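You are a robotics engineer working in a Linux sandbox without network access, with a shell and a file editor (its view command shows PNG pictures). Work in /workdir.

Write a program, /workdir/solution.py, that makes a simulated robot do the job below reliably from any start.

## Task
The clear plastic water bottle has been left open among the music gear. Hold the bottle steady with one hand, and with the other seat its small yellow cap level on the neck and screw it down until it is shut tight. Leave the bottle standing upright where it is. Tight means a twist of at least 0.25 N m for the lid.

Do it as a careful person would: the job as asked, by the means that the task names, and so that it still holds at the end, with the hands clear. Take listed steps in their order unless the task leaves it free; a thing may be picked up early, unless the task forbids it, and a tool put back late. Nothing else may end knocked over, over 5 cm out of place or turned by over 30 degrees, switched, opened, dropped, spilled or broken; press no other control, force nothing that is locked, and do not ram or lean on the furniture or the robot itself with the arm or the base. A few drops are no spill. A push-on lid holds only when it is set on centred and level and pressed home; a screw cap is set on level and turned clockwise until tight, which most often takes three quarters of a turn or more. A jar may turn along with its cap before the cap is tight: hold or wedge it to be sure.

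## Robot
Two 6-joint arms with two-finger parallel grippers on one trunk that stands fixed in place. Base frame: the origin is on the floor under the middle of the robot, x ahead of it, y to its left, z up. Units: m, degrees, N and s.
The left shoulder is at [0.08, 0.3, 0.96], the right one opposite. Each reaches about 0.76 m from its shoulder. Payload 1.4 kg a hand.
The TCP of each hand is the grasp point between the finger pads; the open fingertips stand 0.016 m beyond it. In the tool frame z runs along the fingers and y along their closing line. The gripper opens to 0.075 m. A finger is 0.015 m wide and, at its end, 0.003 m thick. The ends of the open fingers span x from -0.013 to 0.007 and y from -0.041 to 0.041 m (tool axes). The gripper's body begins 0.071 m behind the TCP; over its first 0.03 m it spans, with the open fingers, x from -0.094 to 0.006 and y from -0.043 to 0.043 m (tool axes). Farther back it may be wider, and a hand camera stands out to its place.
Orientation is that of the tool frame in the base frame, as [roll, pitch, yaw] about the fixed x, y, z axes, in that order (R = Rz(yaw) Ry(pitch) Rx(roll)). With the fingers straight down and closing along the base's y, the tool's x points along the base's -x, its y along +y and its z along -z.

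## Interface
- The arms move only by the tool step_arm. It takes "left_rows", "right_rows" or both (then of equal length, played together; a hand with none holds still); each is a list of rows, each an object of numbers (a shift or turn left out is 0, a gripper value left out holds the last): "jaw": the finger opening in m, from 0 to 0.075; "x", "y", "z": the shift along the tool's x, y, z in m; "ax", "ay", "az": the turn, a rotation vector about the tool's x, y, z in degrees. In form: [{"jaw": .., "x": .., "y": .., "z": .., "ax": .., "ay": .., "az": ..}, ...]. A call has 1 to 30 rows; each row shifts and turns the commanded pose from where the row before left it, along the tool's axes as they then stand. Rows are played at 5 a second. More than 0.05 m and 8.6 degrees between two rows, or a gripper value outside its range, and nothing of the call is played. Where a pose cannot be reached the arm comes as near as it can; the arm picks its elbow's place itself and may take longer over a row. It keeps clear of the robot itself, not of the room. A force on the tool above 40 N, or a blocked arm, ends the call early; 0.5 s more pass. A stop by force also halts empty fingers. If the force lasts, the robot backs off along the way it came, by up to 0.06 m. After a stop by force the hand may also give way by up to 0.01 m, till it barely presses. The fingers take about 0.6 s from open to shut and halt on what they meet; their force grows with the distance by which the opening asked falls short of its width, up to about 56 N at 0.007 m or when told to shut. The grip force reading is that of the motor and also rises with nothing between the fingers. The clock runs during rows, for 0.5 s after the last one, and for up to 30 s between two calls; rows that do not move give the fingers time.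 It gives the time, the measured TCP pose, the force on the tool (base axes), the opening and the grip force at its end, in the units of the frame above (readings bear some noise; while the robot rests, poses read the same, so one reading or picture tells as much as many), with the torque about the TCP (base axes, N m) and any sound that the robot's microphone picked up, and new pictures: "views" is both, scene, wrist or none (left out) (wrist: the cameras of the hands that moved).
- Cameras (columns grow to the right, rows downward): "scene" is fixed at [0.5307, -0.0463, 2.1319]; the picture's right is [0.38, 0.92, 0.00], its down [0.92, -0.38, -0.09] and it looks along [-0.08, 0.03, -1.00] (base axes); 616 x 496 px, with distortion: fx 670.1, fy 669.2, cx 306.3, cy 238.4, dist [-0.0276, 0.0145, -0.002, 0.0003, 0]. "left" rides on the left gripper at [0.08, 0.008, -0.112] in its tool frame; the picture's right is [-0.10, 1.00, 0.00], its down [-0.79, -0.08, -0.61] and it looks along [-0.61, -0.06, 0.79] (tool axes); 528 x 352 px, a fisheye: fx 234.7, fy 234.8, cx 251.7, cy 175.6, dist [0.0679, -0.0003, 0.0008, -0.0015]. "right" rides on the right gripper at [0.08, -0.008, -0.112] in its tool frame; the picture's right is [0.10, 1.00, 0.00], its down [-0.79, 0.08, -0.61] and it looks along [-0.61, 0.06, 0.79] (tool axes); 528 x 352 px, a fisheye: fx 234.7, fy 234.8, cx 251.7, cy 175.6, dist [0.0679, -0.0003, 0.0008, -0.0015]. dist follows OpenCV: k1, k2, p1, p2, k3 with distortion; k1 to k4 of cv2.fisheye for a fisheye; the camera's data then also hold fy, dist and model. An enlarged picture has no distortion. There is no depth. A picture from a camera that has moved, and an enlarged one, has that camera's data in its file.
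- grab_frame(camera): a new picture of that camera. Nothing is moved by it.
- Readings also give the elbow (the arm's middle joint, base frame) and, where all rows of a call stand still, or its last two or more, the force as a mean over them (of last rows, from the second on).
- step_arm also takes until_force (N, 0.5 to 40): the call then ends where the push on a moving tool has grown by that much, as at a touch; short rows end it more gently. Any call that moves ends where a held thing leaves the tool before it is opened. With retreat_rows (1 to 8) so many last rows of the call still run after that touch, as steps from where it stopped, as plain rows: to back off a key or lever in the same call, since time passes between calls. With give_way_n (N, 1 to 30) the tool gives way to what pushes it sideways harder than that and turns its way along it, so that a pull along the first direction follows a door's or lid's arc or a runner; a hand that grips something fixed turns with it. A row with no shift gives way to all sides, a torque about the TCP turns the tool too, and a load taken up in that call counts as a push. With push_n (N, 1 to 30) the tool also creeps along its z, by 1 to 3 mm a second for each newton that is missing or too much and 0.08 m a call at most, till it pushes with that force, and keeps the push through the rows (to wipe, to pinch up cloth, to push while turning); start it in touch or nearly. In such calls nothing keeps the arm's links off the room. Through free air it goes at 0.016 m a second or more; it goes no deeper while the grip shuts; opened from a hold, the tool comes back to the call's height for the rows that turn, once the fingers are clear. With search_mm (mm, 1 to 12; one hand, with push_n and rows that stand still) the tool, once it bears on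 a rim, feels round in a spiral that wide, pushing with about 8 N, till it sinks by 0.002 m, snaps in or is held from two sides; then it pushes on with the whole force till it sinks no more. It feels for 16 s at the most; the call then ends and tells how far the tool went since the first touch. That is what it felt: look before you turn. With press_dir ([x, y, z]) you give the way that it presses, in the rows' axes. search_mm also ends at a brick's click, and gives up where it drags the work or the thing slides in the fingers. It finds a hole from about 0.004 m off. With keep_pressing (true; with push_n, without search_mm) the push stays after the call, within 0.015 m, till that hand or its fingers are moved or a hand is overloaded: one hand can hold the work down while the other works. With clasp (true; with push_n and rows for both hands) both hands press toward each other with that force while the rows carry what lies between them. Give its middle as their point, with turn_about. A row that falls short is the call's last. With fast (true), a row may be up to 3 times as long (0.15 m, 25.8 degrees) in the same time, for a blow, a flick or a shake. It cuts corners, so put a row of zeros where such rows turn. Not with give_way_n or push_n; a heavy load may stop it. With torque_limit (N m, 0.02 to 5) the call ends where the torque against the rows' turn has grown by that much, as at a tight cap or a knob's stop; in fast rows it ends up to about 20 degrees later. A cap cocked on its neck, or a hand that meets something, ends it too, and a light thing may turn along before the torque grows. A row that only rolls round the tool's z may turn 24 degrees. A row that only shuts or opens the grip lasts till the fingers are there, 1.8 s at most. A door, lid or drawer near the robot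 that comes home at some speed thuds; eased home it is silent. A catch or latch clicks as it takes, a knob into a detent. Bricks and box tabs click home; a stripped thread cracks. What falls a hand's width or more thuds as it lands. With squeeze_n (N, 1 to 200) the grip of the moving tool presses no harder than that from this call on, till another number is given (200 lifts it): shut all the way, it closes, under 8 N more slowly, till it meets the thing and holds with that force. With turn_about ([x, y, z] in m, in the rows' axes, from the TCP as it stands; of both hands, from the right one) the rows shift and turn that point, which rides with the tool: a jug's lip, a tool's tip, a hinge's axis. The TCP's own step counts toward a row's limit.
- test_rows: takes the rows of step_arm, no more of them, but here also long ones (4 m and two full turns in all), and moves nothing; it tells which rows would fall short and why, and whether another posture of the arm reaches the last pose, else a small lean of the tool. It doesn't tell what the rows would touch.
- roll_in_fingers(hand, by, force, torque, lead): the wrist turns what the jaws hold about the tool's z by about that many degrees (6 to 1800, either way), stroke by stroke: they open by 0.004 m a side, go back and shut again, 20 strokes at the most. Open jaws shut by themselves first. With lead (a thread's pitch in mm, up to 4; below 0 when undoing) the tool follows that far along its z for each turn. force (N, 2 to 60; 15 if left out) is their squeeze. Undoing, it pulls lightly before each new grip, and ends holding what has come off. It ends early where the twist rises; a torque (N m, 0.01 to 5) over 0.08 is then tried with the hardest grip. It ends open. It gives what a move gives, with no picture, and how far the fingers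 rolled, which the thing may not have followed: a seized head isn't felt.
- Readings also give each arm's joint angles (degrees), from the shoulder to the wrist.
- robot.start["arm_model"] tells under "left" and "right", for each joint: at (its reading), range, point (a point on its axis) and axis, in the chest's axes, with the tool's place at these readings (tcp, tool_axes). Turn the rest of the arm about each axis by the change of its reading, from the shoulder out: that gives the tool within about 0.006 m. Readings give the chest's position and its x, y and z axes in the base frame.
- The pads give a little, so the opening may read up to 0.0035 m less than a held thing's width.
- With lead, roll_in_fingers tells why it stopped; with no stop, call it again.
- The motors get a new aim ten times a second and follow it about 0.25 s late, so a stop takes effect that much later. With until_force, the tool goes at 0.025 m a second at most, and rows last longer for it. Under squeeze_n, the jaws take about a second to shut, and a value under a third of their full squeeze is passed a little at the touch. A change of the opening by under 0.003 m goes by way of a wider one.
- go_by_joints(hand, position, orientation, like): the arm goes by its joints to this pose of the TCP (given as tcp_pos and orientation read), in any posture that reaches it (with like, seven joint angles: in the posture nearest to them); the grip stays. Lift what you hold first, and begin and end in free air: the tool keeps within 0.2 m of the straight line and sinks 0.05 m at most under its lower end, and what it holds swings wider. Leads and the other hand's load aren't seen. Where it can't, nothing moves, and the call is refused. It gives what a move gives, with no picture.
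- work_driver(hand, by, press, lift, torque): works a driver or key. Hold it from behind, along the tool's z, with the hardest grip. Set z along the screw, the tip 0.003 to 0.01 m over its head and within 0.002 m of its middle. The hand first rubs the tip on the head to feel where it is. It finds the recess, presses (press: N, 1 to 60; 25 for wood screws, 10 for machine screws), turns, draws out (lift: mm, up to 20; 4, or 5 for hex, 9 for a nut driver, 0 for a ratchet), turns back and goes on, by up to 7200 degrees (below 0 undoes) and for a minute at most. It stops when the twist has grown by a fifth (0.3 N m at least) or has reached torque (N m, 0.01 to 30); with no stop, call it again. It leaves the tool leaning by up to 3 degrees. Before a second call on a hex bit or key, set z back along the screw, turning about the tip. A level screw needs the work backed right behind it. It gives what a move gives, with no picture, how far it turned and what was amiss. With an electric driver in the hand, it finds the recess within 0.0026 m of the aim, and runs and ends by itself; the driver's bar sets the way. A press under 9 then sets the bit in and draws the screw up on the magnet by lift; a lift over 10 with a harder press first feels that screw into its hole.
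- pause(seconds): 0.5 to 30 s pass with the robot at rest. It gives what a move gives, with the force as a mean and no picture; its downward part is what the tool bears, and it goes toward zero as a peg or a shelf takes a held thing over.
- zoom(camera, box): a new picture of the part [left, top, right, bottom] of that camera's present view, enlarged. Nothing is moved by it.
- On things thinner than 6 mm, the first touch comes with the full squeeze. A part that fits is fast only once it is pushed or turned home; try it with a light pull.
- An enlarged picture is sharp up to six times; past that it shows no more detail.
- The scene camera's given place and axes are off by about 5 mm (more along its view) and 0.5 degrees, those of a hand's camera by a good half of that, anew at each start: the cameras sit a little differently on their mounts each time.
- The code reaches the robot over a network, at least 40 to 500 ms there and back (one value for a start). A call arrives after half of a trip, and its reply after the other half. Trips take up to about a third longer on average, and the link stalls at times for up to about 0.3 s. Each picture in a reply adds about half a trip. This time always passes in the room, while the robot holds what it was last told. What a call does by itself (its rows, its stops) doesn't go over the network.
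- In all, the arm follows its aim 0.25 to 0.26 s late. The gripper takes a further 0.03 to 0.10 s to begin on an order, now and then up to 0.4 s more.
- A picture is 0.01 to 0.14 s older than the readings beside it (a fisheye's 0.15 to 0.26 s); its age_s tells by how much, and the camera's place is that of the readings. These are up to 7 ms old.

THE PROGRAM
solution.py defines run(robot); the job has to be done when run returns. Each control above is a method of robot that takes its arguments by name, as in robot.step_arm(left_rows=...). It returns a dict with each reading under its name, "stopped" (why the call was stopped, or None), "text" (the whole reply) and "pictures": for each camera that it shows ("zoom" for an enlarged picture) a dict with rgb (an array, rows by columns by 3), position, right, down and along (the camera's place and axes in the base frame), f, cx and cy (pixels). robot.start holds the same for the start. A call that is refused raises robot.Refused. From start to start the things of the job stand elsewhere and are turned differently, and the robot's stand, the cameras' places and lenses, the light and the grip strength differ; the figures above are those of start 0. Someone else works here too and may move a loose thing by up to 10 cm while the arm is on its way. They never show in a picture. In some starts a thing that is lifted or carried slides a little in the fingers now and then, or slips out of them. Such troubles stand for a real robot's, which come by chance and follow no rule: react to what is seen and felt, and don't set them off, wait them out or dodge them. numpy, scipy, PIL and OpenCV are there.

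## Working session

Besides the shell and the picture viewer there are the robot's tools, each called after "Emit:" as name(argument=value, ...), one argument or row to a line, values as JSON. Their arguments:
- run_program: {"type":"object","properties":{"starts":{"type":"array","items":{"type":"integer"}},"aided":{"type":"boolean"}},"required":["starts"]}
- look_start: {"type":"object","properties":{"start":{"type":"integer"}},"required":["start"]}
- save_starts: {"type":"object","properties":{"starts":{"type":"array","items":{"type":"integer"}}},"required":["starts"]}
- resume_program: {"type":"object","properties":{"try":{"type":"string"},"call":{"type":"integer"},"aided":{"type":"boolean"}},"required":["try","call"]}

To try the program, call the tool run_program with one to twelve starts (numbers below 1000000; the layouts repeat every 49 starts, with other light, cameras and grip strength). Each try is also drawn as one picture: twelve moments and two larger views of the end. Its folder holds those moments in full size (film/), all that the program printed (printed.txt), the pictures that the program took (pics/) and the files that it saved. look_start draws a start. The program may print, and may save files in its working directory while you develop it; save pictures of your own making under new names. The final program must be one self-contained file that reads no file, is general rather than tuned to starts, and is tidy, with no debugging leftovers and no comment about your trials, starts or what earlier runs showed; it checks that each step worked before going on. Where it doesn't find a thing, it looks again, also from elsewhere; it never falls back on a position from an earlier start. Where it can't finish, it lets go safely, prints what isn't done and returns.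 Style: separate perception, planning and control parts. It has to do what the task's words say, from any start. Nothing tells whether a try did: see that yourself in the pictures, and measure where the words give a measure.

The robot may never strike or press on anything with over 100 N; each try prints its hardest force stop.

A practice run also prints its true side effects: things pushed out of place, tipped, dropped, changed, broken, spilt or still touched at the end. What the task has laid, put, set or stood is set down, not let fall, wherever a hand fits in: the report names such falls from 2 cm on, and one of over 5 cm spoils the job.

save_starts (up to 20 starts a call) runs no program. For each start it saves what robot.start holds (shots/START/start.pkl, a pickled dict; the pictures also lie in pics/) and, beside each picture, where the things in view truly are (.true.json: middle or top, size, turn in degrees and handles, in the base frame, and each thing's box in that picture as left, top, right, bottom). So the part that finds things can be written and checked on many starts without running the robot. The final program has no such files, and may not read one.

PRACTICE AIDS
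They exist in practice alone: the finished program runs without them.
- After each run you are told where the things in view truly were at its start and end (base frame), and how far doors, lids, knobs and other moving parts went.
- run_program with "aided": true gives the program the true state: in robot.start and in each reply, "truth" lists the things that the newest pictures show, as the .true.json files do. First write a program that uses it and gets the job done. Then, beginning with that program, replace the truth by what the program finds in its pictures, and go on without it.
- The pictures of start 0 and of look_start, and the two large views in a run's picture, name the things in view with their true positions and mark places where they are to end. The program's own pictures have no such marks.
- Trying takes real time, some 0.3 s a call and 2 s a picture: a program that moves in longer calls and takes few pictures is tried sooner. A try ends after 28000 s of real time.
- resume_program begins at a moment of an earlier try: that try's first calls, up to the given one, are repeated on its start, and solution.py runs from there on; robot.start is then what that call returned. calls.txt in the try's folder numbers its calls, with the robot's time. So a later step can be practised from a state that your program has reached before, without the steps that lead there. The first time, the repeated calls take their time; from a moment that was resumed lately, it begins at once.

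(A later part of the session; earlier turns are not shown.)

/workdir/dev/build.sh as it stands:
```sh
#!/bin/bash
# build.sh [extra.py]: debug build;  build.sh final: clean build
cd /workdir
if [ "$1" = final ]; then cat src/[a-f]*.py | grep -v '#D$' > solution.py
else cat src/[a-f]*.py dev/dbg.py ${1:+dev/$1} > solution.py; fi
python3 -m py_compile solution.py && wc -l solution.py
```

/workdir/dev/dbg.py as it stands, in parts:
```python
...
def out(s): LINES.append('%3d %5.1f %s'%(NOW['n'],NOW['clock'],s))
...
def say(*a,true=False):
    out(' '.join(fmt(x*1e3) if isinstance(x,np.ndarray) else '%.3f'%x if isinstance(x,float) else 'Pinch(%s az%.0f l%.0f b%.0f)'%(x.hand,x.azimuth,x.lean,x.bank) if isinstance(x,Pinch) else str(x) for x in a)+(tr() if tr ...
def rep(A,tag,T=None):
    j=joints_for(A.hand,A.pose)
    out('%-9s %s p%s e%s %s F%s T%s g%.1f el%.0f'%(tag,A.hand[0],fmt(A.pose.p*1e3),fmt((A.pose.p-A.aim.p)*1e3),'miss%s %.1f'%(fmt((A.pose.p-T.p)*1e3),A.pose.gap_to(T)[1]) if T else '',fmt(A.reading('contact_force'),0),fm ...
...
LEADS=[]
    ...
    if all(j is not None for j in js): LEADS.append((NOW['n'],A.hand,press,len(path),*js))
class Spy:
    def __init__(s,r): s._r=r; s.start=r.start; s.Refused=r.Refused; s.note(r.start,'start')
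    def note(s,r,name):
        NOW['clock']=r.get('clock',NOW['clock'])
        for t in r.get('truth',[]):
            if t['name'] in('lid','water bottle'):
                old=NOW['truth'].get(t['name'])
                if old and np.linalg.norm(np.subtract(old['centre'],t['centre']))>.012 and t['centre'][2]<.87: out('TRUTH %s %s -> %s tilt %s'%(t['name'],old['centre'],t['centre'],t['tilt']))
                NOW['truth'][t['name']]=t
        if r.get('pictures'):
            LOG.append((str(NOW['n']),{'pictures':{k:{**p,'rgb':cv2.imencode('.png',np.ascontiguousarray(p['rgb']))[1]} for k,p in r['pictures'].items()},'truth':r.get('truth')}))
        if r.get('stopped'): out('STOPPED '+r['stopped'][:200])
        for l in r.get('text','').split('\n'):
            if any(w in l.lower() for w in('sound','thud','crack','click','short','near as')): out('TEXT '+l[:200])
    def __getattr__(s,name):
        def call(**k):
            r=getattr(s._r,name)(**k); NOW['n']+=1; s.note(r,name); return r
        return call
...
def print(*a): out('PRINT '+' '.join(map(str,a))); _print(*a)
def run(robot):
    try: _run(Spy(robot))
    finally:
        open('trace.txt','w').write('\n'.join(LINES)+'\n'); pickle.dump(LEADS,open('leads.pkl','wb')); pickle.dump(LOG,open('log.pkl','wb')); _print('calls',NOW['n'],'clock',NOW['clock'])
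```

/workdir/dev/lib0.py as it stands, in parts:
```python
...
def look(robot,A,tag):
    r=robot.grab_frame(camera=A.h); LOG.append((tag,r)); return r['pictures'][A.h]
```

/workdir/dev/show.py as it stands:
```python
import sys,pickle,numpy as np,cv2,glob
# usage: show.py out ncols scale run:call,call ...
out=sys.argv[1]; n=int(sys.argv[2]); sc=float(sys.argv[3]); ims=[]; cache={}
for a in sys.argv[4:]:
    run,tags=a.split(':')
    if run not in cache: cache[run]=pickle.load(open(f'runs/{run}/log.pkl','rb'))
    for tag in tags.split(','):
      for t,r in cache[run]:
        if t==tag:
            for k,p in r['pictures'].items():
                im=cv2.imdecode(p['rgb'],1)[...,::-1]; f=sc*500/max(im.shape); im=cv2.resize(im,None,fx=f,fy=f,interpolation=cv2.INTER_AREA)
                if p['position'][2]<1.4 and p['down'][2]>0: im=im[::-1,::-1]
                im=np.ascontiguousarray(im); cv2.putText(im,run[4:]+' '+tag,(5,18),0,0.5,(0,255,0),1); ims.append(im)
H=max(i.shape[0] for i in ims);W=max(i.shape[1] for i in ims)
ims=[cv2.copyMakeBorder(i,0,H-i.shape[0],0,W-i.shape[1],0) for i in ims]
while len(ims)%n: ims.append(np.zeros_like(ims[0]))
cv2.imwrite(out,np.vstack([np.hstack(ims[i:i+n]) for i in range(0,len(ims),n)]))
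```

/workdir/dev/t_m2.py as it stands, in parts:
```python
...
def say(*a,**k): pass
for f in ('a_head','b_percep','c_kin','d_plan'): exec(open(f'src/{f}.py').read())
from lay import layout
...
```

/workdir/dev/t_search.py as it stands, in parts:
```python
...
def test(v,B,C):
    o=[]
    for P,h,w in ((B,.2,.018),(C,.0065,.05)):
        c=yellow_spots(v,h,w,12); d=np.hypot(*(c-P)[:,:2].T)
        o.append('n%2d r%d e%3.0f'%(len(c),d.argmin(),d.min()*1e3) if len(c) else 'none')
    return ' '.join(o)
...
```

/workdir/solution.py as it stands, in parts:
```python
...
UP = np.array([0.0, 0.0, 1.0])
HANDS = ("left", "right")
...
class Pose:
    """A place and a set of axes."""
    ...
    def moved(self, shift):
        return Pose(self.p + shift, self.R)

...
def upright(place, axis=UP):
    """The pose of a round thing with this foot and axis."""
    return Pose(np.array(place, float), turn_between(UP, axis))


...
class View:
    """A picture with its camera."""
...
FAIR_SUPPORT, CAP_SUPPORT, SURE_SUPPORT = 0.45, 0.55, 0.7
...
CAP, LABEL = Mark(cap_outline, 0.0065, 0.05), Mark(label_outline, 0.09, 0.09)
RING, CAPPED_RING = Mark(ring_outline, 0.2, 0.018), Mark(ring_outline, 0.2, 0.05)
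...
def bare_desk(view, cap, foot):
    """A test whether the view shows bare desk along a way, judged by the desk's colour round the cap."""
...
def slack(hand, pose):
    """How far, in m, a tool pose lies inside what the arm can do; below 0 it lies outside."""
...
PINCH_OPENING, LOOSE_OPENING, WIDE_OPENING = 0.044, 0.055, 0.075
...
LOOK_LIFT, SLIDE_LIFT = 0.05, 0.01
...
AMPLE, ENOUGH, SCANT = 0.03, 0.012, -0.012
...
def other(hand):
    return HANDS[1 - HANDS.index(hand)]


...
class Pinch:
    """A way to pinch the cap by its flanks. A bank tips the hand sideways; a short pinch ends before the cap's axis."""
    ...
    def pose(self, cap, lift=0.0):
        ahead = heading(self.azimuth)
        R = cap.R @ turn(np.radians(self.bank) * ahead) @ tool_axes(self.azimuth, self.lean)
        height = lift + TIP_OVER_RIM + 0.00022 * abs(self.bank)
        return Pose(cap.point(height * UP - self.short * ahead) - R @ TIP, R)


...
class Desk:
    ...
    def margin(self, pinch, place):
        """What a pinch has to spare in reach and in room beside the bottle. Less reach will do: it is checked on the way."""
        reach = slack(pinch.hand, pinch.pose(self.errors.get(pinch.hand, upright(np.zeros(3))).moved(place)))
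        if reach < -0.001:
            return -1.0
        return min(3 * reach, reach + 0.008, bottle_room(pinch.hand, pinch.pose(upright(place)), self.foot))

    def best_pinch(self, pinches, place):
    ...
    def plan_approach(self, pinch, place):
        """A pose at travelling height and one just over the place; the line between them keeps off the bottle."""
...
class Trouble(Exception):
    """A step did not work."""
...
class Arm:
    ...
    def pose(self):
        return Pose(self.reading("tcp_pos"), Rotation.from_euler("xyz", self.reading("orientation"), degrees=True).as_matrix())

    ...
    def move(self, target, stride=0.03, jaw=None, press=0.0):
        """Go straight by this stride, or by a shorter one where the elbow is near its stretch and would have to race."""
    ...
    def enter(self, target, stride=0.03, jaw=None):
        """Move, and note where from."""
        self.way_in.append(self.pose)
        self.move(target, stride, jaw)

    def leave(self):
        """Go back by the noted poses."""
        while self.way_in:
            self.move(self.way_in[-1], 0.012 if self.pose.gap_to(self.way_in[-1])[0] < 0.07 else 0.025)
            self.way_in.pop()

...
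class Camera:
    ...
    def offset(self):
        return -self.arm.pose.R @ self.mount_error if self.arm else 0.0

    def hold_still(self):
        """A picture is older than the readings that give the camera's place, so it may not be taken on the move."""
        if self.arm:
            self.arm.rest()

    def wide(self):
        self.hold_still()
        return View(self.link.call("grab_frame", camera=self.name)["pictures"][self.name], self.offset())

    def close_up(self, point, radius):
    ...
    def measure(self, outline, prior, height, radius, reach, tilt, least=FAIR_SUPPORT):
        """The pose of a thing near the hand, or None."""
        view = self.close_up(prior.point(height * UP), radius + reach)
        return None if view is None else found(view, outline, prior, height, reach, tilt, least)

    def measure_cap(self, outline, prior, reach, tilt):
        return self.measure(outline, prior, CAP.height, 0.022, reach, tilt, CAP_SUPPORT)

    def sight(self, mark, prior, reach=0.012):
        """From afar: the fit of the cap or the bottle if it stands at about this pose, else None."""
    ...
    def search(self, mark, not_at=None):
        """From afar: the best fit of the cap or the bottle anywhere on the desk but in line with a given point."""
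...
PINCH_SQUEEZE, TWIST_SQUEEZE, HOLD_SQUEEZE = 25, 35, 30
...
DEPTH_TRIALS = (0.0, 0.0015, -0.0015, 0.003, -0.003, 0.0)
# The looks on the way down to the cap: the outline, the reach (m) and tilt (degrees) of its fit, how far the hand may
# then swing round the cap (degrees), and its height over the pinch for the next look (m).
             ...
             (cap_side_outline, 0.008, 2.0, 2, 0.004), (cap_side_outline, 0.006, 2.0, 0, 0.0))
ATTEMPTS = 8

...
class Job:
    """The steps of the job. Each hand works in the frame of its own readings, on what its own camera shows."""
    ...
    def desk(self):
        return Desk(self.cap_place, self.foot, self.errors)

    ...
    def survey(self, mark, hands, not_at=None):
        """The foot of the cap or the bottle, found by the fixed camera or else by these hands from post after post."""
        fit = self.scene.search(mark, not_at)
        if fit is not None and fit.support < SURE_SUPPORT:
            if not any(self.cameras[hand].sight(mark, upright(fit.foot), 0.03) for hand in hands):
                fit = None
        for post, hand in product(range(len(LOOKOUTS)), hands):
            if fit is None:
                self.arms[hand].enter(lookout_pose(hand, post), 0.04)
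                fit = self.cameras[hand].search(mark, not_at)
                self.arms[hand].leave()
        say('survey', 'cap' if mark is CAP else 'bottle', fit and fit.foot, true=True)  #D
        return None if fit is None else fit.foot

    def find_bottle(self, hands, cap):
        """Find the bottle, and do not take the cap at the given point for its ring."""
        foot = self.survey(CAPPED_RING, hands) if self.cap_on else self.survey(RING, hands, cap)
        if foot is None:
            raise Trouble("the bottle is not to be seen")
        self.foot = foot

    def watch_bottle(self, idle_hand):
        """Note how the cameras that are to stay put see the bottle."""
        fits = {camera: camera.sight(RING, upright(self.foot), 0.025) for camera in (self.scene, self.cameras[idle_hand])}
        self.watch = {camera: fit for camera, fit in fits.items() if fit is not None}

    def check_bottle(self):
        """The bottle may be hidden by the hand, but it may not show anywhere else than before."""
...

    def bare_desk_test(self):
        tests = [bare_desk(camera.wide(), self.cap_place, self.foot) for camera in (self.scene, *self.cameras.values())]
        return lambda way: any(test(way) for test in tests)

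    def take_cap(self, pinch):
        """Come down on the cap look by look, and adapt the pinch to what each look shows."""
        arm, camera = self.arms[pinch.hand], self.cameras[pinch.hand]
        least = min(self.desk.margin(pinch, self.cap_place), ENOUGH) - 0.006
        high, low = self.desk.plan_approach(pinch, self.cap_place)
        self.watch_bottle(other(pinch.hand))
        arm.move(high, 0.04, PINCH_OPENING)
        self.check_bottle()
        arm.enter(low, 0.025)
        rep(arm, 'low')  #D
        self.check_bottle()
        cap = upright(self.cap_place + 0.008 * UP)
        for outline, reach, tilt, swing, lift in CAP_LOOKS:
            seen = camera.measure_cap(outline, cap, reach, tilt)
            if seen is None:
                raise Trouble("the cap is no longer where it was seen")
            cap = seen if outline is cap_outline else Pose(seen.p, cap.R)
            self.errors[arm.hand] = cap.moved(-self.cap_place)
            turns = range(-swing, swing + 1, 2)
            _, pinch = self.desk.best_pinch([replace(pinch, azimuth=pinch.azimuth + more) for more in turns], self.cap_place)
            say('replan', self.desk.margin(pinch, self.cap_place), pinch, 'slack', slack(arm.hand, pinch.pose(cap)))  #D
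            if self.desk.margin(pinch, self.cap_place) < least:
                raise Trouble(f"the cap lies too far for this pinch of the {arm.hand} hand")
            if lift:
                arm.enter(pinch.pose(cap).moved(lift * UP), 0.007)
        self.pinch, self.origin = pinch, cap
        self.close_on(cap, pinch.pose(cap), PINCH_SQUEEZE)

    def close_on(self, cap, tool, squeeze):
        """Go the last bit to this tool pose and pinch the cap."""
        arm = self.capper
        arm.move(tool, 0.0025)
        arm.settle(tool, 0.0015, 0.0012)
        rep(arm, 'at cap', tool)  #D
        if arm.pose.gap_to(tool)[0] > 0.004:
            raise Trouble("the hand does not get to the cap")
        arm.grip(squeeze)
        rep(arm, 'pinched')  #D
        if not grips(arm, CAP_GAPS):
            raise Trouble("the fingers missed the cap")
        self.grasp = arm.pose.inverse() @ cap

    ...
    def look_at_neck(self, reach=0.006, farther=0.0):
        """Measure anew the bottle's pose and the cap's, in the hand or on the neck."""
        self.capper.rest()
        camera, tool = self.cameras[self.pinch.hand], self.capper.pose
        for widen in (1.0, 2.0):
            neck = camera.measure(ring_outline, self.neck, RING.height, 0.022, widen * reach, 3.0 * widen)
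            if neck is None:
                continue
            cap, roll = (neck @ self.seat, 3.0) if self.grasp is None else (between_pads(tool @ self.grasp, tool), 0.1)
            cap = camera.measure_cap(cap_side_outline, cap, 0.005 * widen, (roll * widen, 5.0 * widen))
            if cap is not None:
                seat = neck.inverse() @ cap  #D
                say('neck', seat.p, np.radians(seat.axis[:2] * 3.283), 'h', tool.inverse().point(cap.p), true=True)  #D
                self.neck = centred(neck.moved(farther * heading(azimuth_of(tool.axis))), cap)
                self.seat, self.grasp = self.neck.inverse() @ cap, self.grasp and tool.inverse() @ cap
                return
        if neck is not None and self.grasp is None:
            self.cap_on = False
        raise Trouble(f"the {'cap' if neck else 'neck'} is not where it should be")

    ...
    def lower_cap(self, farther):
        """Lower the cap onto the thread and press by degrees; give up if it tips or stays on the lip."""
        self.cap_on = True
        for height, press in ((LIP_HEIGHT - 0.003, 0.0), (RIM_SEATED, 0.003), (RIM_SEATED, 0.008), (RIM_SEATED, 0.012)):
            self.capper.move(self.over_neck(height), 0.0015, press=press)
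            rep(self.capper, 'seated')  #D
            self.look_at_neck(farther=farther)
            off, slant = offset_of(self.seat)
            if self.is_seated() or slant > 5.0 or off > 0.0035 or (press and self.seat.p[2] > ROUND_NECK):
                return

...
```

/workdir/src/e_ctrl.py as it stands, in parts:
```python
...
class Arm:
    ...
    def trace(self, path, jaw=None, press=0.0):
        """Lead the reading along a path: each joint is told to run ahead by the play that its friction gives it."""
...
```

```bash
cd /workdir && for s in 1000 24; do echo == $s; grep ' neck \| seated \|PRINT\|stroke' runs/028_start$s/trace.txt | sed 's/ h \[[^]]*\]//; s/T\[[^]]*\]//' | cut -c1-130 | sed -n 8,62p; done
```

```text
== 1000
170 208.7 seated    r p[582.4 -122.3 983.6] e[1.4 0.7 -3.4]  F[2 0 0]  g30.4 el39
173 209.9 neck [1.8 1.3 213.6] [-0.5 0.1] | w[582 -117 857] y126 t0 l[584 -116 970] y18 t0
174 212.6 seated    r p[584.2 -122.4 983.4] e[2.9 2.6 2.8]  F[8 1 3]  g30.4 el41
177 213.7 neck [3.7 1.7 213.9] [-1.6 -0.4] | w[582 -117 857] y126 t0 l[586 -115 970] y18 t1
181 217.2 neck [5.6 1.8 222.5] [-1.6 -0.0] | w[582 -117 857] y126 t0 l[588 -115 978] y18 t1
181 217.2 stroke 67.500 az 72 lean 55 slack 25
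188 223.4 neck [2.2 1.6 228.8] [-0.7 0.4] | w[582 -117 857] y126 t0 l[585 -117 985] y18 t0
195 230.1 neck [0.4 -0.4 216.8] [-0.0 -0.5] | w[582 -117 857] y126 t0 l[583 -118 973] y18 t1
200 234.2 neck [1.2 -2.1 217.0] [0.1 0.0] | w[582 -117 857] y126 t0 l[584 -119 973] y18 t1
206 239.2 neck [1.1 1.8 218.3] [0.1 0.2] | w[582 -117 857] y126 t0 l[584 -115 974] y17 t1
207 242.7 seated    r p[584.1 -119.8 983.8] e[3.4 -0.6 -2.9]  F[9 0 2]  g30.4 el39
210 243.9 neck [3.5 2.8 213.7] [-0.4 -0.1] | w[582 -117 857] y126 t0 l[586 -115 970] y17 t0
211 247.0 seated    r p[586.3 -120.3 983.2] e[4.5 2.2 2.9]  F[5 1 2]  g30.4 el41
214 248.1 neck [5.5 3.2 214.1] [-1.7 -0.7] | w[582 -118 857] y126 t0 l[588 -114 970] y17 t1
218 251.6 neck [8.1 3.7 222.9] [-2.0 -0.3] | w[583 -118 857] y126 t0 l[591 -114 979] y18 t1
218 251.6 stroke 67.500 az 72 lean 55 slack 25
225 258.1 neck [-0.8 0.3 226.2] [0.5 0.4] | w[583 -118 857] y126 t0 l[582 -118 982] y18 t1
231 263.9 neck [-1.2 -1.0 216.0] [0.2 -0.4] | w[583 -118 857] y126 t0 l[582 -119 972] y18 t1
232 266.4 seated    r p[582.1 -124.8 983.3] e[0.4 1.4 -2.8]  F[6 1 2]  g30.4 el39
235 267.5 neck [0.9 -1.8 213.6] [-0.2 -0.3] | w[583 -118 857] y126 t0 l[584 -119 969] y18 t1
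236 270.2 seated    r p[583.3 -123.1 983.1] e[2.6 -0.2 3.8]  F[7 -1 3]  g30.4 el41
239 271.4 neck [3.3 -1.2 213.9] [-1.4 -0.6] | w[583 -118 857] y126 t0 l[586 -119 970] y18 t1
243 274.9 neck [5.3 -1.5 221.8] [-1.6 0.1] | w[583 -118 857] y126 t0 l[588 -119 977] y18 t1
243 274.9 stroke 67.500 az 72 lean 55 slack 24
247 278.1 neck [2.2 0.2 225.7] [-0.0 0.3] | w[583 -118 857] y126 t0 l[586 -117 981] y18 t1
256 287.1 neck [1.2 3.9 215.7] [0.5 -0.3] | w[583 -118 857] y126 t0 l[584 -114 972] y18 t1
257 290.2 seated    r p[583.9 -118.9 983.6] e[2.0 0.4 -2.5]  F[7 0 2]  g30.4 el38
260 291.4 neck [3.2 2.9 213.8] [-0.4 -0.3] | w[583 -118 857] y126 t0 l[586 -114 970] y18 t0
261 294.1 seated    r p[585.8 -118.2 983.4] e[4.1 -0.7 3.8]  F[3 0 3]  g30.4 el40
264 295.2 neck [5.8 3.5 214.0] [-1.7 -0.2] | w[583 -118 856] y126 t0 l[589 -114 970] y18 t1
268 298.7 neck [7.3 3.8 222.1] [-1.8 0.2] | w[583 -118 857] y126 t0 l[590 -114 978] y18 t1
268 298.7 stroke 67.500 az 72 lean 55 slack 25
272 302.0 neck [2.0 3.4 226.8] [-0.4 0.5] | w[583 -118 856] y126 t0 l[585 -115 983] y18 t0
284 314.2 neck [0.4 -5.0 216.1] [0.0 -0.2] | w[583 -118 856] y126 t0 l[584 -123 972] y18 t1
292 321.3 neck [-0.1 -5.3 217.5] [-0.2 -0.0] | w[583 -118 856] y126 t0 l[583 -123 973] y18 t1
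300 328.5 neck [-0.6 -2.5 217.8] [-0.2 0.0] | w[583 -118 856] y126 t0 l[583 -121 974] y18 t1
301 331.4 seated    r p[582.1 -125.8 983.4] e[2.2 -0.5 -3.3]  F[6 0 2]  g30.4 el40
304 332.6 neck [0.9 -2.5 213.6] [-0.5 -0.0] | w[583 -118 856] y126 t0 l[584 -120 970] y18 t0
305 335.3 seated    r p[583.2 -125.7 983.5] e[3.2 -0.3 3.2]  F[6 0 3]  g30.4 el41
308 336.5 neck [2.5 -2.1 213.8] [-1.2 -0.5] | w[583 -118 856] y126 t0 l[586 -120 970] y18 t1
312 339.9 neck [4.1 -1.7 222.9] [-1.5 0.1] | w[583 -118 856] y126 t0 l[587 -120 979] y18 t1
312 339.9 stroke 67.500 az 72 lean 55 slack 25
320 347.7 neck [1.5 -0.9 224.2] [0.1 -0.3] | w[583 -118 856] y126 t0 l[585 -119 980] y18 t1
331 358.6 neck [-0.8 0.0 217.5] [0.3 -0.2] | w[583 -118 856] y126 t0 l[583 -118 973] y18 t1
332 361.6 seated    r p[582.7 -122.1 983.5] e[1.6 -0.8 -2.4]  F[3 -0 1]  g30.4 el39
335 362.7 neck [1.8 0.5 213.7] [-0.1 -0.0] | w[583 -118 856] y126 t0 l[585 -117 970] y18 t1
336 365.9 seated    r p[584.4 -121.6 983.3] e[3.3 0.1 3.7]  F[7 0 4]  g30.4 el40
339 367.1 neck [4.0 0.8 213.9] [-1.4 -0.3] | w[583 -118 856] y126 t0 l[587 -117 970] y18 t1
343 370.5 neck [5.4 1.3 224.9] [-1.8 -0.1] | w[583 -118 856] y126 t0 l[589 -117 981] y18 t1
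343 370.5 PRINT Setback: the cap does not take the thread.
420 480.3 stroke 70.000 az 74 lean 54 slack 25
426 486.5 neck [-9.4 -16.4 244.1] [-2.3 -0.8] | w[583 -118 857] y126 t0 l[576 -134 1000] y18 t1
426 486.5 stroke 67.500 az 72 lean 55 slack 21
433 494.3 neck [2.1 2.4 223.5] [0.9 1.9] | w[583 -118 857] y126 t0 l[586 -117 980] y15 t2
438 499.8 neck [-1.1 0.3 216.4] [0.2 -0.4] | w[583 -118 857] y126 t0 l[583 -118 972] y15 t3
== 24
109 139.2 seated    r p[593.1 -131.7 981.2] e[1.9 -0.4 4.0]  F[8 0 4]  g30.4 el42
112 140.3 neck [3.2 0.8 214.0] [-1.5 -0.9] | w[590 -136 856] y-29 t0 l[593 -135 970] y27 t1
116 143.8 neck [2.9 2.8 222.3] [-1.6 -0.2] | w[590 -136 857] y-29 t0 l[593 -134 978] y27 t1
116 143.8 stroke 65.000 az 69 lean 54 slack 24
120 147.6 neck [0.2 2.4 226.3] [-0.1 0.2] | w[590 -136 857] y-29 t0 l[591 -134 982] y28 t1
127 154.1 neck [1.8 -0.8 218.9] [-0.1 -0.3] | w[590 -136 857] y-29 t0 l[592 -137 975] y28 t0
132 157.9 neck [0.1 1.8 215.4] [0.4 0.2] | w[590 -136 857] y-29 t0 l[591 -134 971] y28 t1
133 161.1 seated    r p[593.2 -133.5 981.2] e[0.7 1.2 -3.0]  F[6 0 2]  g30.4 el39
136 162.2 neck [2.0 1.9 213.8] [-0.7 -0.4] | w[590 -136 856] y-29 t0 l[592 -134 970] y28 t0
137 164.7 seated    r p[593.6 -132.5 979.7] e[1.4 3.2 16.8]  F[-1 -1 3]  g30.4 el40
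140 165.9 neck [2.8 2.2 214.0] [-1.3 -0.7] | w[590 -136 856] y-29 t0 l[593 -134 970] y28 t1
144 169.3 neck [3.7 2.1 221.0] [-1.6 -0.6] | w[590 -136 857] y-29 t0 l[594 -134 977] y28 t1
144 169.3 stroke 65.000 az 69 lean 54 slack 23
148 172.8 neck [0.7 1.9 225.8] [-0.1 -0.1] | w[590 -136 857] y-29 t0 l[591 -135 982] y28 t1
153 177.3 neck [0.1 -0.8 215.8] [0.1 0.1] | w[590 -136 856] y-29 t0 l[591 -137 972] y28 t1
154 180.2 seated    r p[593.6 -136.2 980.6] e[1.8 2.4 -3.9]  F[9 0 3]  g30.4 el39
157 181.3 neck [2.1 -0.8 213.9] [-0.7 -0.9] | w[590 -136 856] y-29 t0 l[593 -137 970] y28 t0
158 184.1 seated    r p[592.7 -133.8 980.3] e[3.3 2.0 8.1]  F[6 0 4]  g30.4 el40
161 185.2 neck [2.3 -0.3 214.0] [-1.3 -0.5] | w[590 -136 856] y-29 t0 l[593 -137 970] y28 t1
165 188.7 neck [2.4 -0.5 218.6] [-1.3 -0.5] | w[590 -137 856] y-29 t0 l[593 -137 974] y28 t1
165 188.7 stroke 65.000 az 69 lean 54 slack 23
169 192.3 neck [0.4 1.4 226.6] [0.1 0.5] | w[590 -137 856] y-29 t0 l[591 -135 982] y28 t1
175 197.9 neck [1.2 2.6 217.2] [-0.2 -1.1] | w[590 -137 856] y-29 t0 l[592 -133 973] y28 t1
176 200.4 seated    r p[595.0 -130.3 980.4] e[1.7 -0.6 6.7]  F[3 -1 3]  g30.4 el37
179 201.6 neck [4.3 1.9 214.1] [-0.8 -0.8] | w[590 -137 856] y-29 t0 l[595 -134 970] y28 t1
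180 204.3 seated    r p[596.0 -128.8 980.1] e[4.4 -0.5 15.4]  F[2 -1 4]  g30.4 el37
183 205.4 neck [5.6 3.8 214.1] [-1.4 -0.5] | w[590 -137 856] y-29 t0 l[596 -132 970] y28 t1
187 208.9 neck [6.2 4.4 220.6] [-1.4 -0.4] | w[590 -137 856] y-29 t0 l[597 -132 976] y28 t1
187 208.9 stroke 65.000 az 69 lean 54 slack 23
192 213.2 neck [-0.5 3.6 227.0] [0.1 0.2] | w[590 -137 856] y-29 t0 l[590 -134 983] y28 t1
197 217.7 neck [-0.2 -2.8 217.4] [0.0 -0.4] | w[590 -137 856] y-29 t0 l[591 -139 973] y28 t1
198 220.6 seated    r p[592.5 -137.6 981.0] e[1.2 0.7 -2.4]  F[6 0 2]  g30.4 el39
201 221.8 neck [1.3 -3.4 214.0] [-1.0 -0.9] | w[590 -137 856] y-29 t0 l[592 -140 970] y28 t1
202 224.5 seated    r p[592.3 -135.3 979.7] e[4.3 0.7 19.6]  F[4 -0 6]  g30.4 el40
205 225.7 neck [1.9 -2.9 214.1] [-1.5 -1.1] | w[590 -137 856] y-29 t0 l[593 -139 970] y28 t1
209 229.1 neck [1.8 -2.0 221.9] [-1.4 -0.4] | w[590 -137 856] y-29 t0 l[593 -138 977] y28 t1
209 229.1 stroke 65.000 az 69 lean 54 slack 22
213 232.6 neck [1.4 1.5 225.4] [0.3 0.5] | w[590 -137 856] y-29 t0 l[592 -136 981] y28 t1
219 238.4 neck [-0.5 0.6 216.5] [0.1 -0.2] | w[590 -137 856] y-29 t0 l[590 -136 972] y28 t1
220 240.9 seated    r p[593.0 -134.8 981.0] e[0.4 0.4 -2.8]  F[7 1 3]  g30.4 el38
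223 242.1 neck [1.7 0.5 213.8] [-0.6 -0.1] | w[590 -137 856] y-29 t0 l[592 -136 970] y28 t1
224 244.6 seated    r p[594.5 -135.2 980.7] e[1.7 2.0 4.4]  F[4 0 2]  g30.4 el40
227 245.7 neck [3.0 1.0 214.0] [-1.5 -0.6] | w[590 -137 856] y-29 t0 l[593 -136 970] y28 t1
231 249.2 neck [3.6 -0.2 223.1] [-1.8 -0.4] | w[590 -137 856] y-29 t0 l[595 -136 979] y28 t1
231 249.2 PRINT Setback: the cap does not take the thread.
304 354.2 stroke 70.000 az 70 lean 54 slack 24
309 359.4 neck [-12.5 -16.5 258.2] [-2.2 -1.7] | w[591 -137 856] y-28 t0 l[580 -153 1014] y22 t2
309 359.4 stroke 65.000 az 69 lean 54 slack 21
313 364.5 neck [3.3 -0.3 225.3] [0.6 0.3] | w[591 -137 857] y-28 t0 l[594 -137 981] y20 t2
317 368.8 neck [0.2 0.1 216.1] [0.8 -0.4] | w[591 -137 857] y-28 t0 l[591 -136 972] y20 t2
318 372.3 seated    r p[594.1 -132.8 982.6] e[1.6 -0.7 -2.6]  F[7 -0 3]  g30.4 el37
321 373.4 neck [2.3 -0.0 213.6] [-0.4 0.1] | w[591 -137 856] y-28 t0 l[593 -137 969] y20 t0
322 376.4 seated    r p[594.7 -132.9 982.2] e[2.9 -0.9 2.6]  F[7 -0 2]  g30.4 el39
325 377.5 neck [3.4 0.8 213.6] [-0.9 0.2] | w[591 -137 856] y-28 t0 l[594 -136 970] y20 t0
329 381.0 neck [2.9 1.4 227.0] [-1.3 0.1] | w[591 -137 856] y-28 t0 l[594 -136 983] y20 t0
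```

```bash
cd /workdir && cat > dev/t_seat.py <<'EOF'
import glob,re,sys,numpy as np
arr=lambda l:[np.array(x.split(),float) for x in re.findall(r'\[([^]]*)\]',l)]
for d in sorted(glob.glob('runs/%s_*'%sys.argv[1])):
    try: T=open(d+'/trace.txt').read().split('\n')
    except OSError: continue
    last=None; prev=''; out=[]; stroke=''; n=0
    for l in T:
        w=l.split()
        if len(w)<4: continue
        if w[2]=='stroke' and not out: stroke=' '.join(w[4:])
        if w[2] in('line','seated'): 
            if w[2]=='line': n+=1; 
            if w[2]=='seated' and prev=='line': out.append(['L%d(%.1f,%.1f)'%(n,*last[:2])]); n=0
            prev=w[2]; want=w[2]=='seated'; hand=w[4] if w[2]=='line' else w[3]
        if w[2]=='neck':
            last=arr(l)[0]
            if prev=='seated' and want: out[-1].append('%.1f'%last[2]); want=False
    if out: print('%-15s %s %-24s'%(d[5:],hand,stroke),' | '.join(' '.join(o) for o in out[:4]),len(out))
EOF
python3 dev/t_seat.py '02[235678]'
```

```text
022_start10041  r                          L5(2.6,3.9) 207.0 1
022_start1005   r                          L3(0.2,-1.1) 213.4 | L2(0.3,1.2) 213.8 | L3(-0.4,0.2) 211.5 206.8 3
022_start11017  r                          L2(-1.2,0.2) 213.4 | L2(0.6,0.6) 206.4 2
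022_start12022  l                          L2(-0.4,0.9) 211.0 206.9 1
022_start2006   r                          L5(-5.4,-1.9) 220.5 | L5(-5.6,-1.9) 216.1 | L5(-5.7,-2.5) 216.8 | L5(-5.5,-2.5) 216.4 15
022_start3008   r                          L3(0.3,-1.1) 212.7 | L3(0.9,0.2) 212.4 206.7 2
022_start4016   l                          L3(0.7,-0.6) 212.2 | L2(-0.5,0.9) 212.5 206.7 2
022_start5024   l                          L2(0.8,0.7) 210.9 206.8 1
022_start6028   r                          L2(-0.0,-0.2) 209.3 207.1 1
022_start7030   l                          L2(-0.4,-0.6) 210.6 206.8 1
022_start8033   r                          L5(-2.5,1.3) 213.9 | L5(-5.2,-1.7) 215.4 | L5(0.0,1.2) 207.0 3
022_start9039   l                          L2(-0.1,0.2) 210.3 206.6 1
023_start10041  r az 75 lean 54 slack 19   L3(-0.2,0.3) 209.5 206.9 1
023_start11017  r az 63 lean 55 slack 19   L2(-0.9,-0.6) 213.5 206.9 1
023_start2006   r az 77 lean 54 slack 21   L4(0.1,1.0) 209.4 207.0 1
023_start3008   r az 43 lean 53 slack 0    L2(0.6,-0.3) 213.1 | L5(-0.7,0.9) 211.9 206.6 2
023_start5024   l az -6 lean 54 slack 36   L2(0.2,1.1) 213.5 | L2(0.3,-0.3) 213.1 206.8 2
023_start8033   r az 75 lean 54 slack 21   L2(-0.4,0.6) 209.4 206.9 1
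025_start29     l az -9 lean 54 slack 104  L2(-0.8,0.2) 210.3 206.0 1
026_start29     l az -9 lean 53 slack 104  L2(-0.1,0.7) 212.6 206.1 1
028_start1000   r az 73 lean 55 slack 23   L2(0.3,1.0) 213.6 213.9 | L4(1.1,1.8) 213.7 214.1 | L2(-1.2,-1.0) 213.6 213.9 | L2(1.2,3.9) 213.8 214.0 12
028_start19     l az -11 lean 56 slack 57  L3(1.0,-0.0) 213.7 207.1 1
028_start24     r az 69 lean 54 slack 21   L2(0.5,-0.1) 213.7 214.0 | L3(0.1,1.8) 213.8 214.0 | L2(0.1,-0.8) 213.9 214.0 | L2(1.2,2.6) 214.1 214.1 15
028_start30     l az 1 lean 55 slack 141   L3(-0.3,-0.2) 210.2 206.7 1
028_start39     l az -4 lean 55 slack 107  L2(-0.6,-0.9) 210.5 206.6 1
028_start41     l az -2 lean 54 slack 118  L2(-0.2,0.1) 214.3 206.5 1
028_start8      l az -10 lean 54 slack 55  L2(0.2,0.0) 211.7 206.8 1
```

```bash
cd /workdir && grep ' sight ' runs/028_start33/trace.txt | head -14 | cut -c1-140; grep -h 'fit cap_side_outline' runs/028_*/trace.txt | awk '$8<800 {print $5}' | sort -n | tr '\n' ' '; python3 dev/show.py dev/m1.png 4 0.8 028_start33:11,12,13,37 028_start1000:68,71,102,135
```

```text
 12  17.1 sight scene cap_outline 0.449 [658.0 67.0 750.0] [654.5 58.0 749.2] [653.9 57.9 750.0]
 13  17.1 sight scene cap_outline 0.345 [601.0 22.0 750.0] [621.0 28.2 739.2] [614.0 27.7 750.0]
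 14  17.1 sight scene cap_outline 0.436 [755.5 25.0 750.0] [749.4 23.7 773.1] [768.2 24.7 750.0]
 18  21.3 sight left cap_outline 0.809 [616.0 53.5 750.0] [633.7 38.4 729.7] [641.7 31.9 750.0]
 21  23.3 sight scene ring_outline 0.317 [499.0 47.5 750.0] [510.1 36.7 730.6] [498.8 37.6 750.0]
 22  23.3 sight scene ring_outline 0.344 [800.5 -327.5 750.0] [807.7 -332.5 759.3] [817.2 -332.8 750.0]
 23  23.3 sight scene ring_outline 0.358 [458.5 11.5 750.0] [455.2 9.3 765.6] [469.3 11.4 750.0]
 24  23.3 sight scene ring_outline 0.843 [574.0 16.0 750.0] [584.6 20.8 753.2] [584.4 18.0 750.0]
 33  32.1 sight scene cap_outline 0.463 [658.0 67.0 750.0] [655.9 58.2 747.5] [654.1 57.9 750.0]
 34  32.1 sight scene cap_outline 0.438 [755.5 25.0 750.0] [749.4 23.7 773.1] [768.1 24.7 750.0]
 35  32.1 sight scene cap_outline 0.336 [601.0 22.0 750.0] [619.3 28.2 741.3] [613.8 27.7 750.0]
 37  35.1 sight left cap_outline 0.829 [654.1 57.9 750.0] [633.3 37.9 729.8] [641.2 31.4 750.0]
 39  35.1 sight scene ring_outline 0.406 [799.0 -326.0 750.0] [813.9 -322.8 739.1] [801.7 -313.8 750.0]
 40  35.1 sight scene ring_outline 0.836 [574.0 16.0 750.0] [582.4 22.0 756.6] [584.1 18.1 750.0]
0.470 0.484 0.487 0.503 0.529 0.538 0.580 0.586 0.588 0.617 0.622 0.638 0.638 0.656 0.663 0.664 0.669 0.694 0.695 0.696 0.699 0.705 0.715 0.716 0.718 0.727 0.737 0.740 0.741 0.749 0.755 0.764 0.766 0.766 0.766 0.767 0.768 0.769 0.769 0.777 0.787 0.790 0.793 0.818 0.821 0.830 0.848 0.886 0.912 0.917 0.943 0.976 
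```

View /workdir/dev/m1.png

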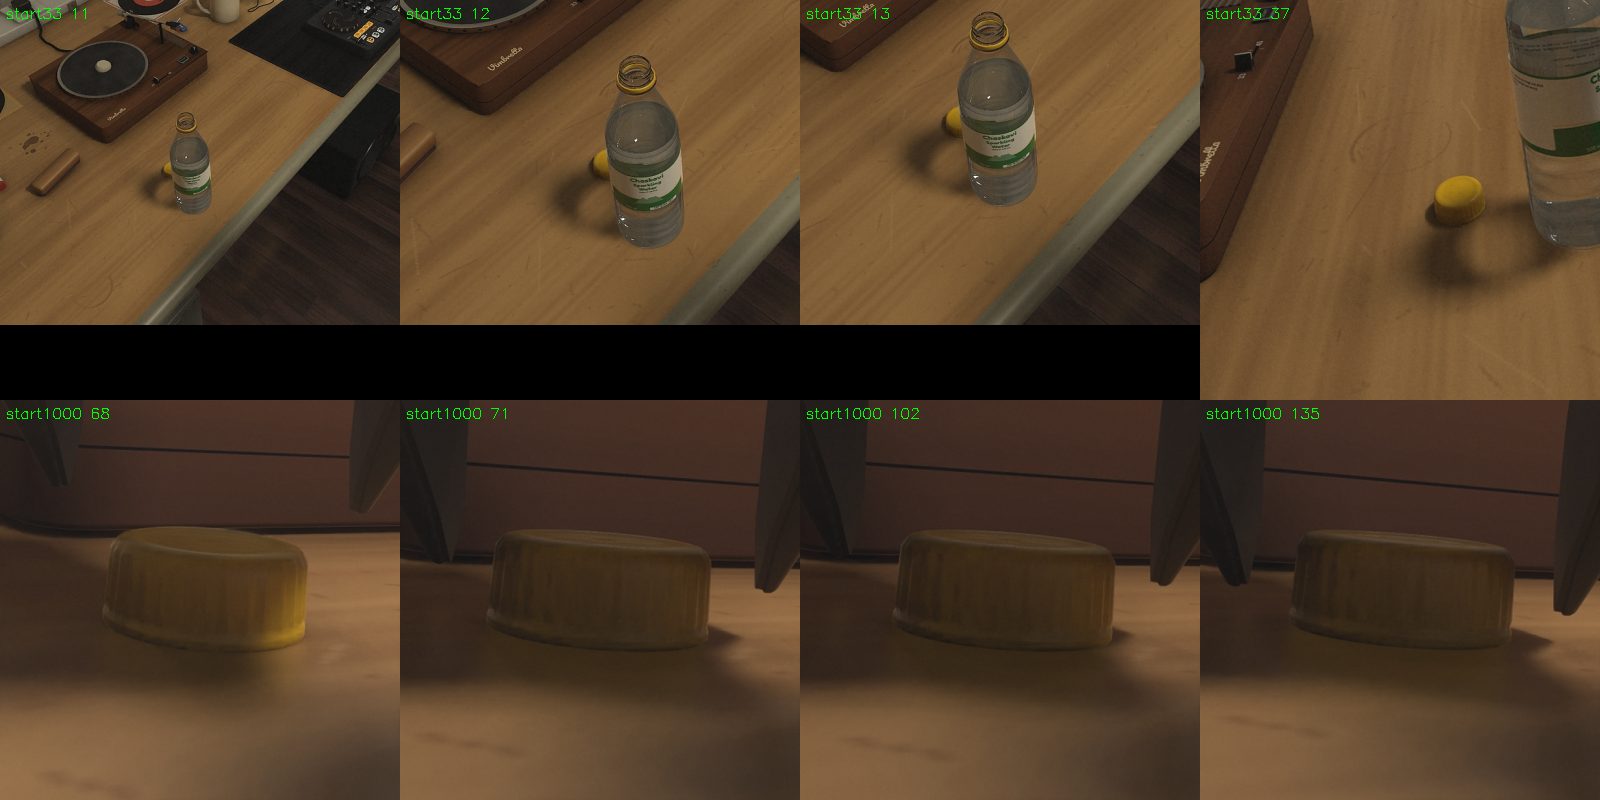

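```bash
cd /workdir && cat > dev/ed.py <<'EOF'
def sub(path, old, new, count=1):
    s=open(path).read(); assert old in s, (path, old[:70]); open(path,'w').write(s.replace(old,new,count))
def between(path, a, b, new):
    s=open(path).read(); i=s.index(a); j=s.index(b,i) if b else len(s); open(path,'w').write(s[:i]+new+s[j:])
A,P,K,D,E,J=('src/%s.py'%n for n in('a_head','b_percep','c_kin','d_plan','e_ctrl','f_job'))
EOF
python3 - <<'EOF'
import sys; sys.path.insert(0,'dev')
from ed import *
sub(E,'''    def wide(self):
        self.hold_still()
        return View(self.link.call("grab_frame", camera=self.name)["pictures"][self.name], self.offset())
''','''    def wide(self, shift=0.0):
        self.hold_still()
        return View(self.link.call("grab_frame", camera=self.name)["pictures"][self.name], self.offset() + shift)
''')
sub(E,'''
    def measure_cap(self, outline, prior, reach, tilt):
        return self.measure(outline, prior, CAP.height, 0.022, reach, tilt, CAP_SUPPORT)
''','')
sub(J,'camera.measure_cap(cap_side_outline, cap, 0.005 * widen, (roll * widen, 5.0 * widen))','camera.measure(cap_side_outline, cap, CAP.height, 0.02, 0.005 * widen, (roll * widen, 5.0 * widen), CAP_SUPPORT)')
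between(J,'# The looks on the way down','ATTEMPTS =','')
sub(J,'''                fit = self.cameras[hand].search(mark, not_at)
                self.arms[hand].leave()
''','''                fit = self.cameras[hand].search(mark, not_at)
                if fit is not None:
                    fit.foot -= self.error_of(self.cameras[hand], RING if mark is CAP else CAP)
                self.arms[hand].leave()
''')
sub(J,'''    def find_bottle(''','''    def error_of(self, camera, mark):
        """How far a hand's camera places a thing from where the fixed camera does; nothing if they do not both see it."""
        sure = self.scene.search(mark)
        seen = sure and camera.sight(mark, upright(sure.foot), 0.035)
        return seen.foot - sure.foot if seen else 0.0

    def find_bottle(''')
between(J,'    def bare_desk_test(','    def close_on(','''    def bare_desk_test(self):
        """A test whether any camera shows bare desk along a way; each picture is aligned by the cap in it."""
        tests = []
        for camera in (self.scene, *self.cameras.values()):
            fit = self.grasp is None and camera.sight(CAP, upright(self.cap_place), 0.035)
            tests.append(bare_desk(camera.wide(self.cap_place - fit.pose.p if fit else 0.0), self.cap_place, self.foot))
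        return lambda way: any(test(way) for test in tests)

    def take_cap(self, pinch):
        """Come down on the cap look by look. The last looks, from the side and in the hand's shadow, only refine its place."""
        arm, camera = self.arms[pinch.hand], self.cameras[pinch.hand]
        planned = min(self.desk.margin(pinch, self.cap_place), ENOUGH)
        high, low = self.desk.plan_approach(pinch, self.cap_place)
        self.watch_bottle(other(pinch.hand))
        arm.move(high, 0.04, PINCH_OPENING)
        self.check_bottle()
        arm.enter(low, 0.025)
        rep(arm, 'low')  #D
        self.check_bottle()
        cap = upright(self.cap_place + 0.008 * UP)
        for reach, tilt, swing, lift in ((0.035, 7.0, 12, LOOK_LIFT), (0.008, 4.0, 6, 0.018)):
            cap = camera.measure(cap_outline, cap, CAP.height, 0.022, reach, tilt, CAP_SUPPORT)
            if cap is None:
                raise Trouble("the cap is no longer where it was seen")
            pinch = self.adapt(pinch, cap, swing, planned - 0.006)
            arm.enter(pinch.pose(cap).moved(lift * UP), 0.007)
        for swing, lift in ((2, 0.004), (0, 0.0)):
            seen = camera.measure(cap_side_outline, cap, CAP.height, 0.022, 0.007, 2.0)
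            cap = cap if seen is None else Pose(seen.p, cap.R)
            pinch = self.adapt(pinch, cap, swing, planned - 0.015)
            if lift:
                arm.enter(pinch.pose(cap).moved(lift * UP), 0.005)
        self.pinch, self.origin = pinch, cap
        self.close_on(cap, pinch.pose(cap), PINCH_SQUEEZE)

    def adapt(self, pinch, cap, swing, least):
        """Note how the hand sees the cap, and swing the pinch by up to so many degrees to keep the least margin given."""
        self.errors[pinch.hand] = cap.moved(-self.cap_place)
        pinches = [replace(pinch, azimuth=pinch.azimuth + more) for more in range(-swing, swing + 1, 2)]
        _, pinch = self.desk.best_pinch(pinches, self.cap_place)
        say('replan', self.desk.margin(pinch, self.cap_place), pinch, 'slack', slack(pinch.hand, pinch.pose(cap)))  #D
        if self.desk.margin(pinch, self.cap_place) < least:
            raise Trouble(f"the cap lies too far for this pinch of the {pinch.hand} hand")
        return pinch

''')
sub(J,'''        self.cap_on = True
        for height, press in''','''        snap(self)  #D
        self.cap_on = True
        for height, press in''')
sub('dev/dbg.py','class Spy:','''SNAPS={}
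def enc(x):
    if isinstance(x,Pose): return 'Pose(np.array(%r),np.array(%r))'%(x.p.tolist(),x.R.tolist())
    if isinstance(x,np.ndarray): return 'np.array(%r)'%x.tolist()
    if isinstance(x,Pinch): return 'Pinch(%r,%r,%r,%r,%r)'%(x.hand,float(x.azimuth),float(x.lean),float(x.bank),float(x.short))
    if isinstance(x,dict): return '{'+','.join('%r:%s'%(k,enc(v)) for k,v in x.items())+'}'
    if isinstance(x,(list,tuple)): return '['+','.join(map(enc,x))+']'
    return repr(x.item() if isinstance(x,np.generic) else x)
def snap(job):
    SNAPS[NOW['n']]=enc({'job':{k:v for k,v in vars(job).items() if k not in('arms','cameras','scene','watch')},'arms':{h:{k:getattr(a,k) for k in('aim','jaw','way_in')} for h,a in job.arms.items()},'mount':{h:c.mount_error for h,c in job.cameras.items()}})
    out('SNAP')
def restore(robot,S):
    pics={n:robot.grab_frame(camera=n)['pictures'][n] for n in('scene','left','right')}
    robot.start={**robot.pause(seconds=.5),'pictures':pics}
    job=Job(robot); vars(job).update(S['job'])
    for h in HANDS: vars(job.arms[h]).update(S['arms'][h]); job.cameras[h].mount_error=S['mount'][h]
    return job
class Spy:''')
sub('dev/dbg.py',"pickle.dump(LEADS,","pickle.dump(SNAPS,open('snaps.pkl','wb')); pickle.dump(LEADS,")
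EOF
cat > dev/resume.sh <<'EOF'
#!/bin/bash
# resume.sh RUN CALL extra.py : extra defines experiment(job)
cd /workdir; cat src/[a-f]*.py dev/dbg.py dev/$3 > solution.py
python3 -c "
import pickle; print('def _run(robot): experiment(restore(robot,%s))'%pickle.load(open('runs/$1/snaps.pkl','rb'))[$2])" >> solution.py; python3 -m py_compile solution.py
EOF
chmod +x dev/resume.sh
cat > dev/x_stop_lower.py <<'EOF'
class Done(Exception): pass
def _lower(self,farther):
    snap(self); raise Done
Job.lower_cap=_lower
_run0=_run
def _run(robot):
    try: _run0(robot)
    except Done: pass
EOF
dev/build.sh x_stop_lower.py
```

```text
1523 solution.py
```

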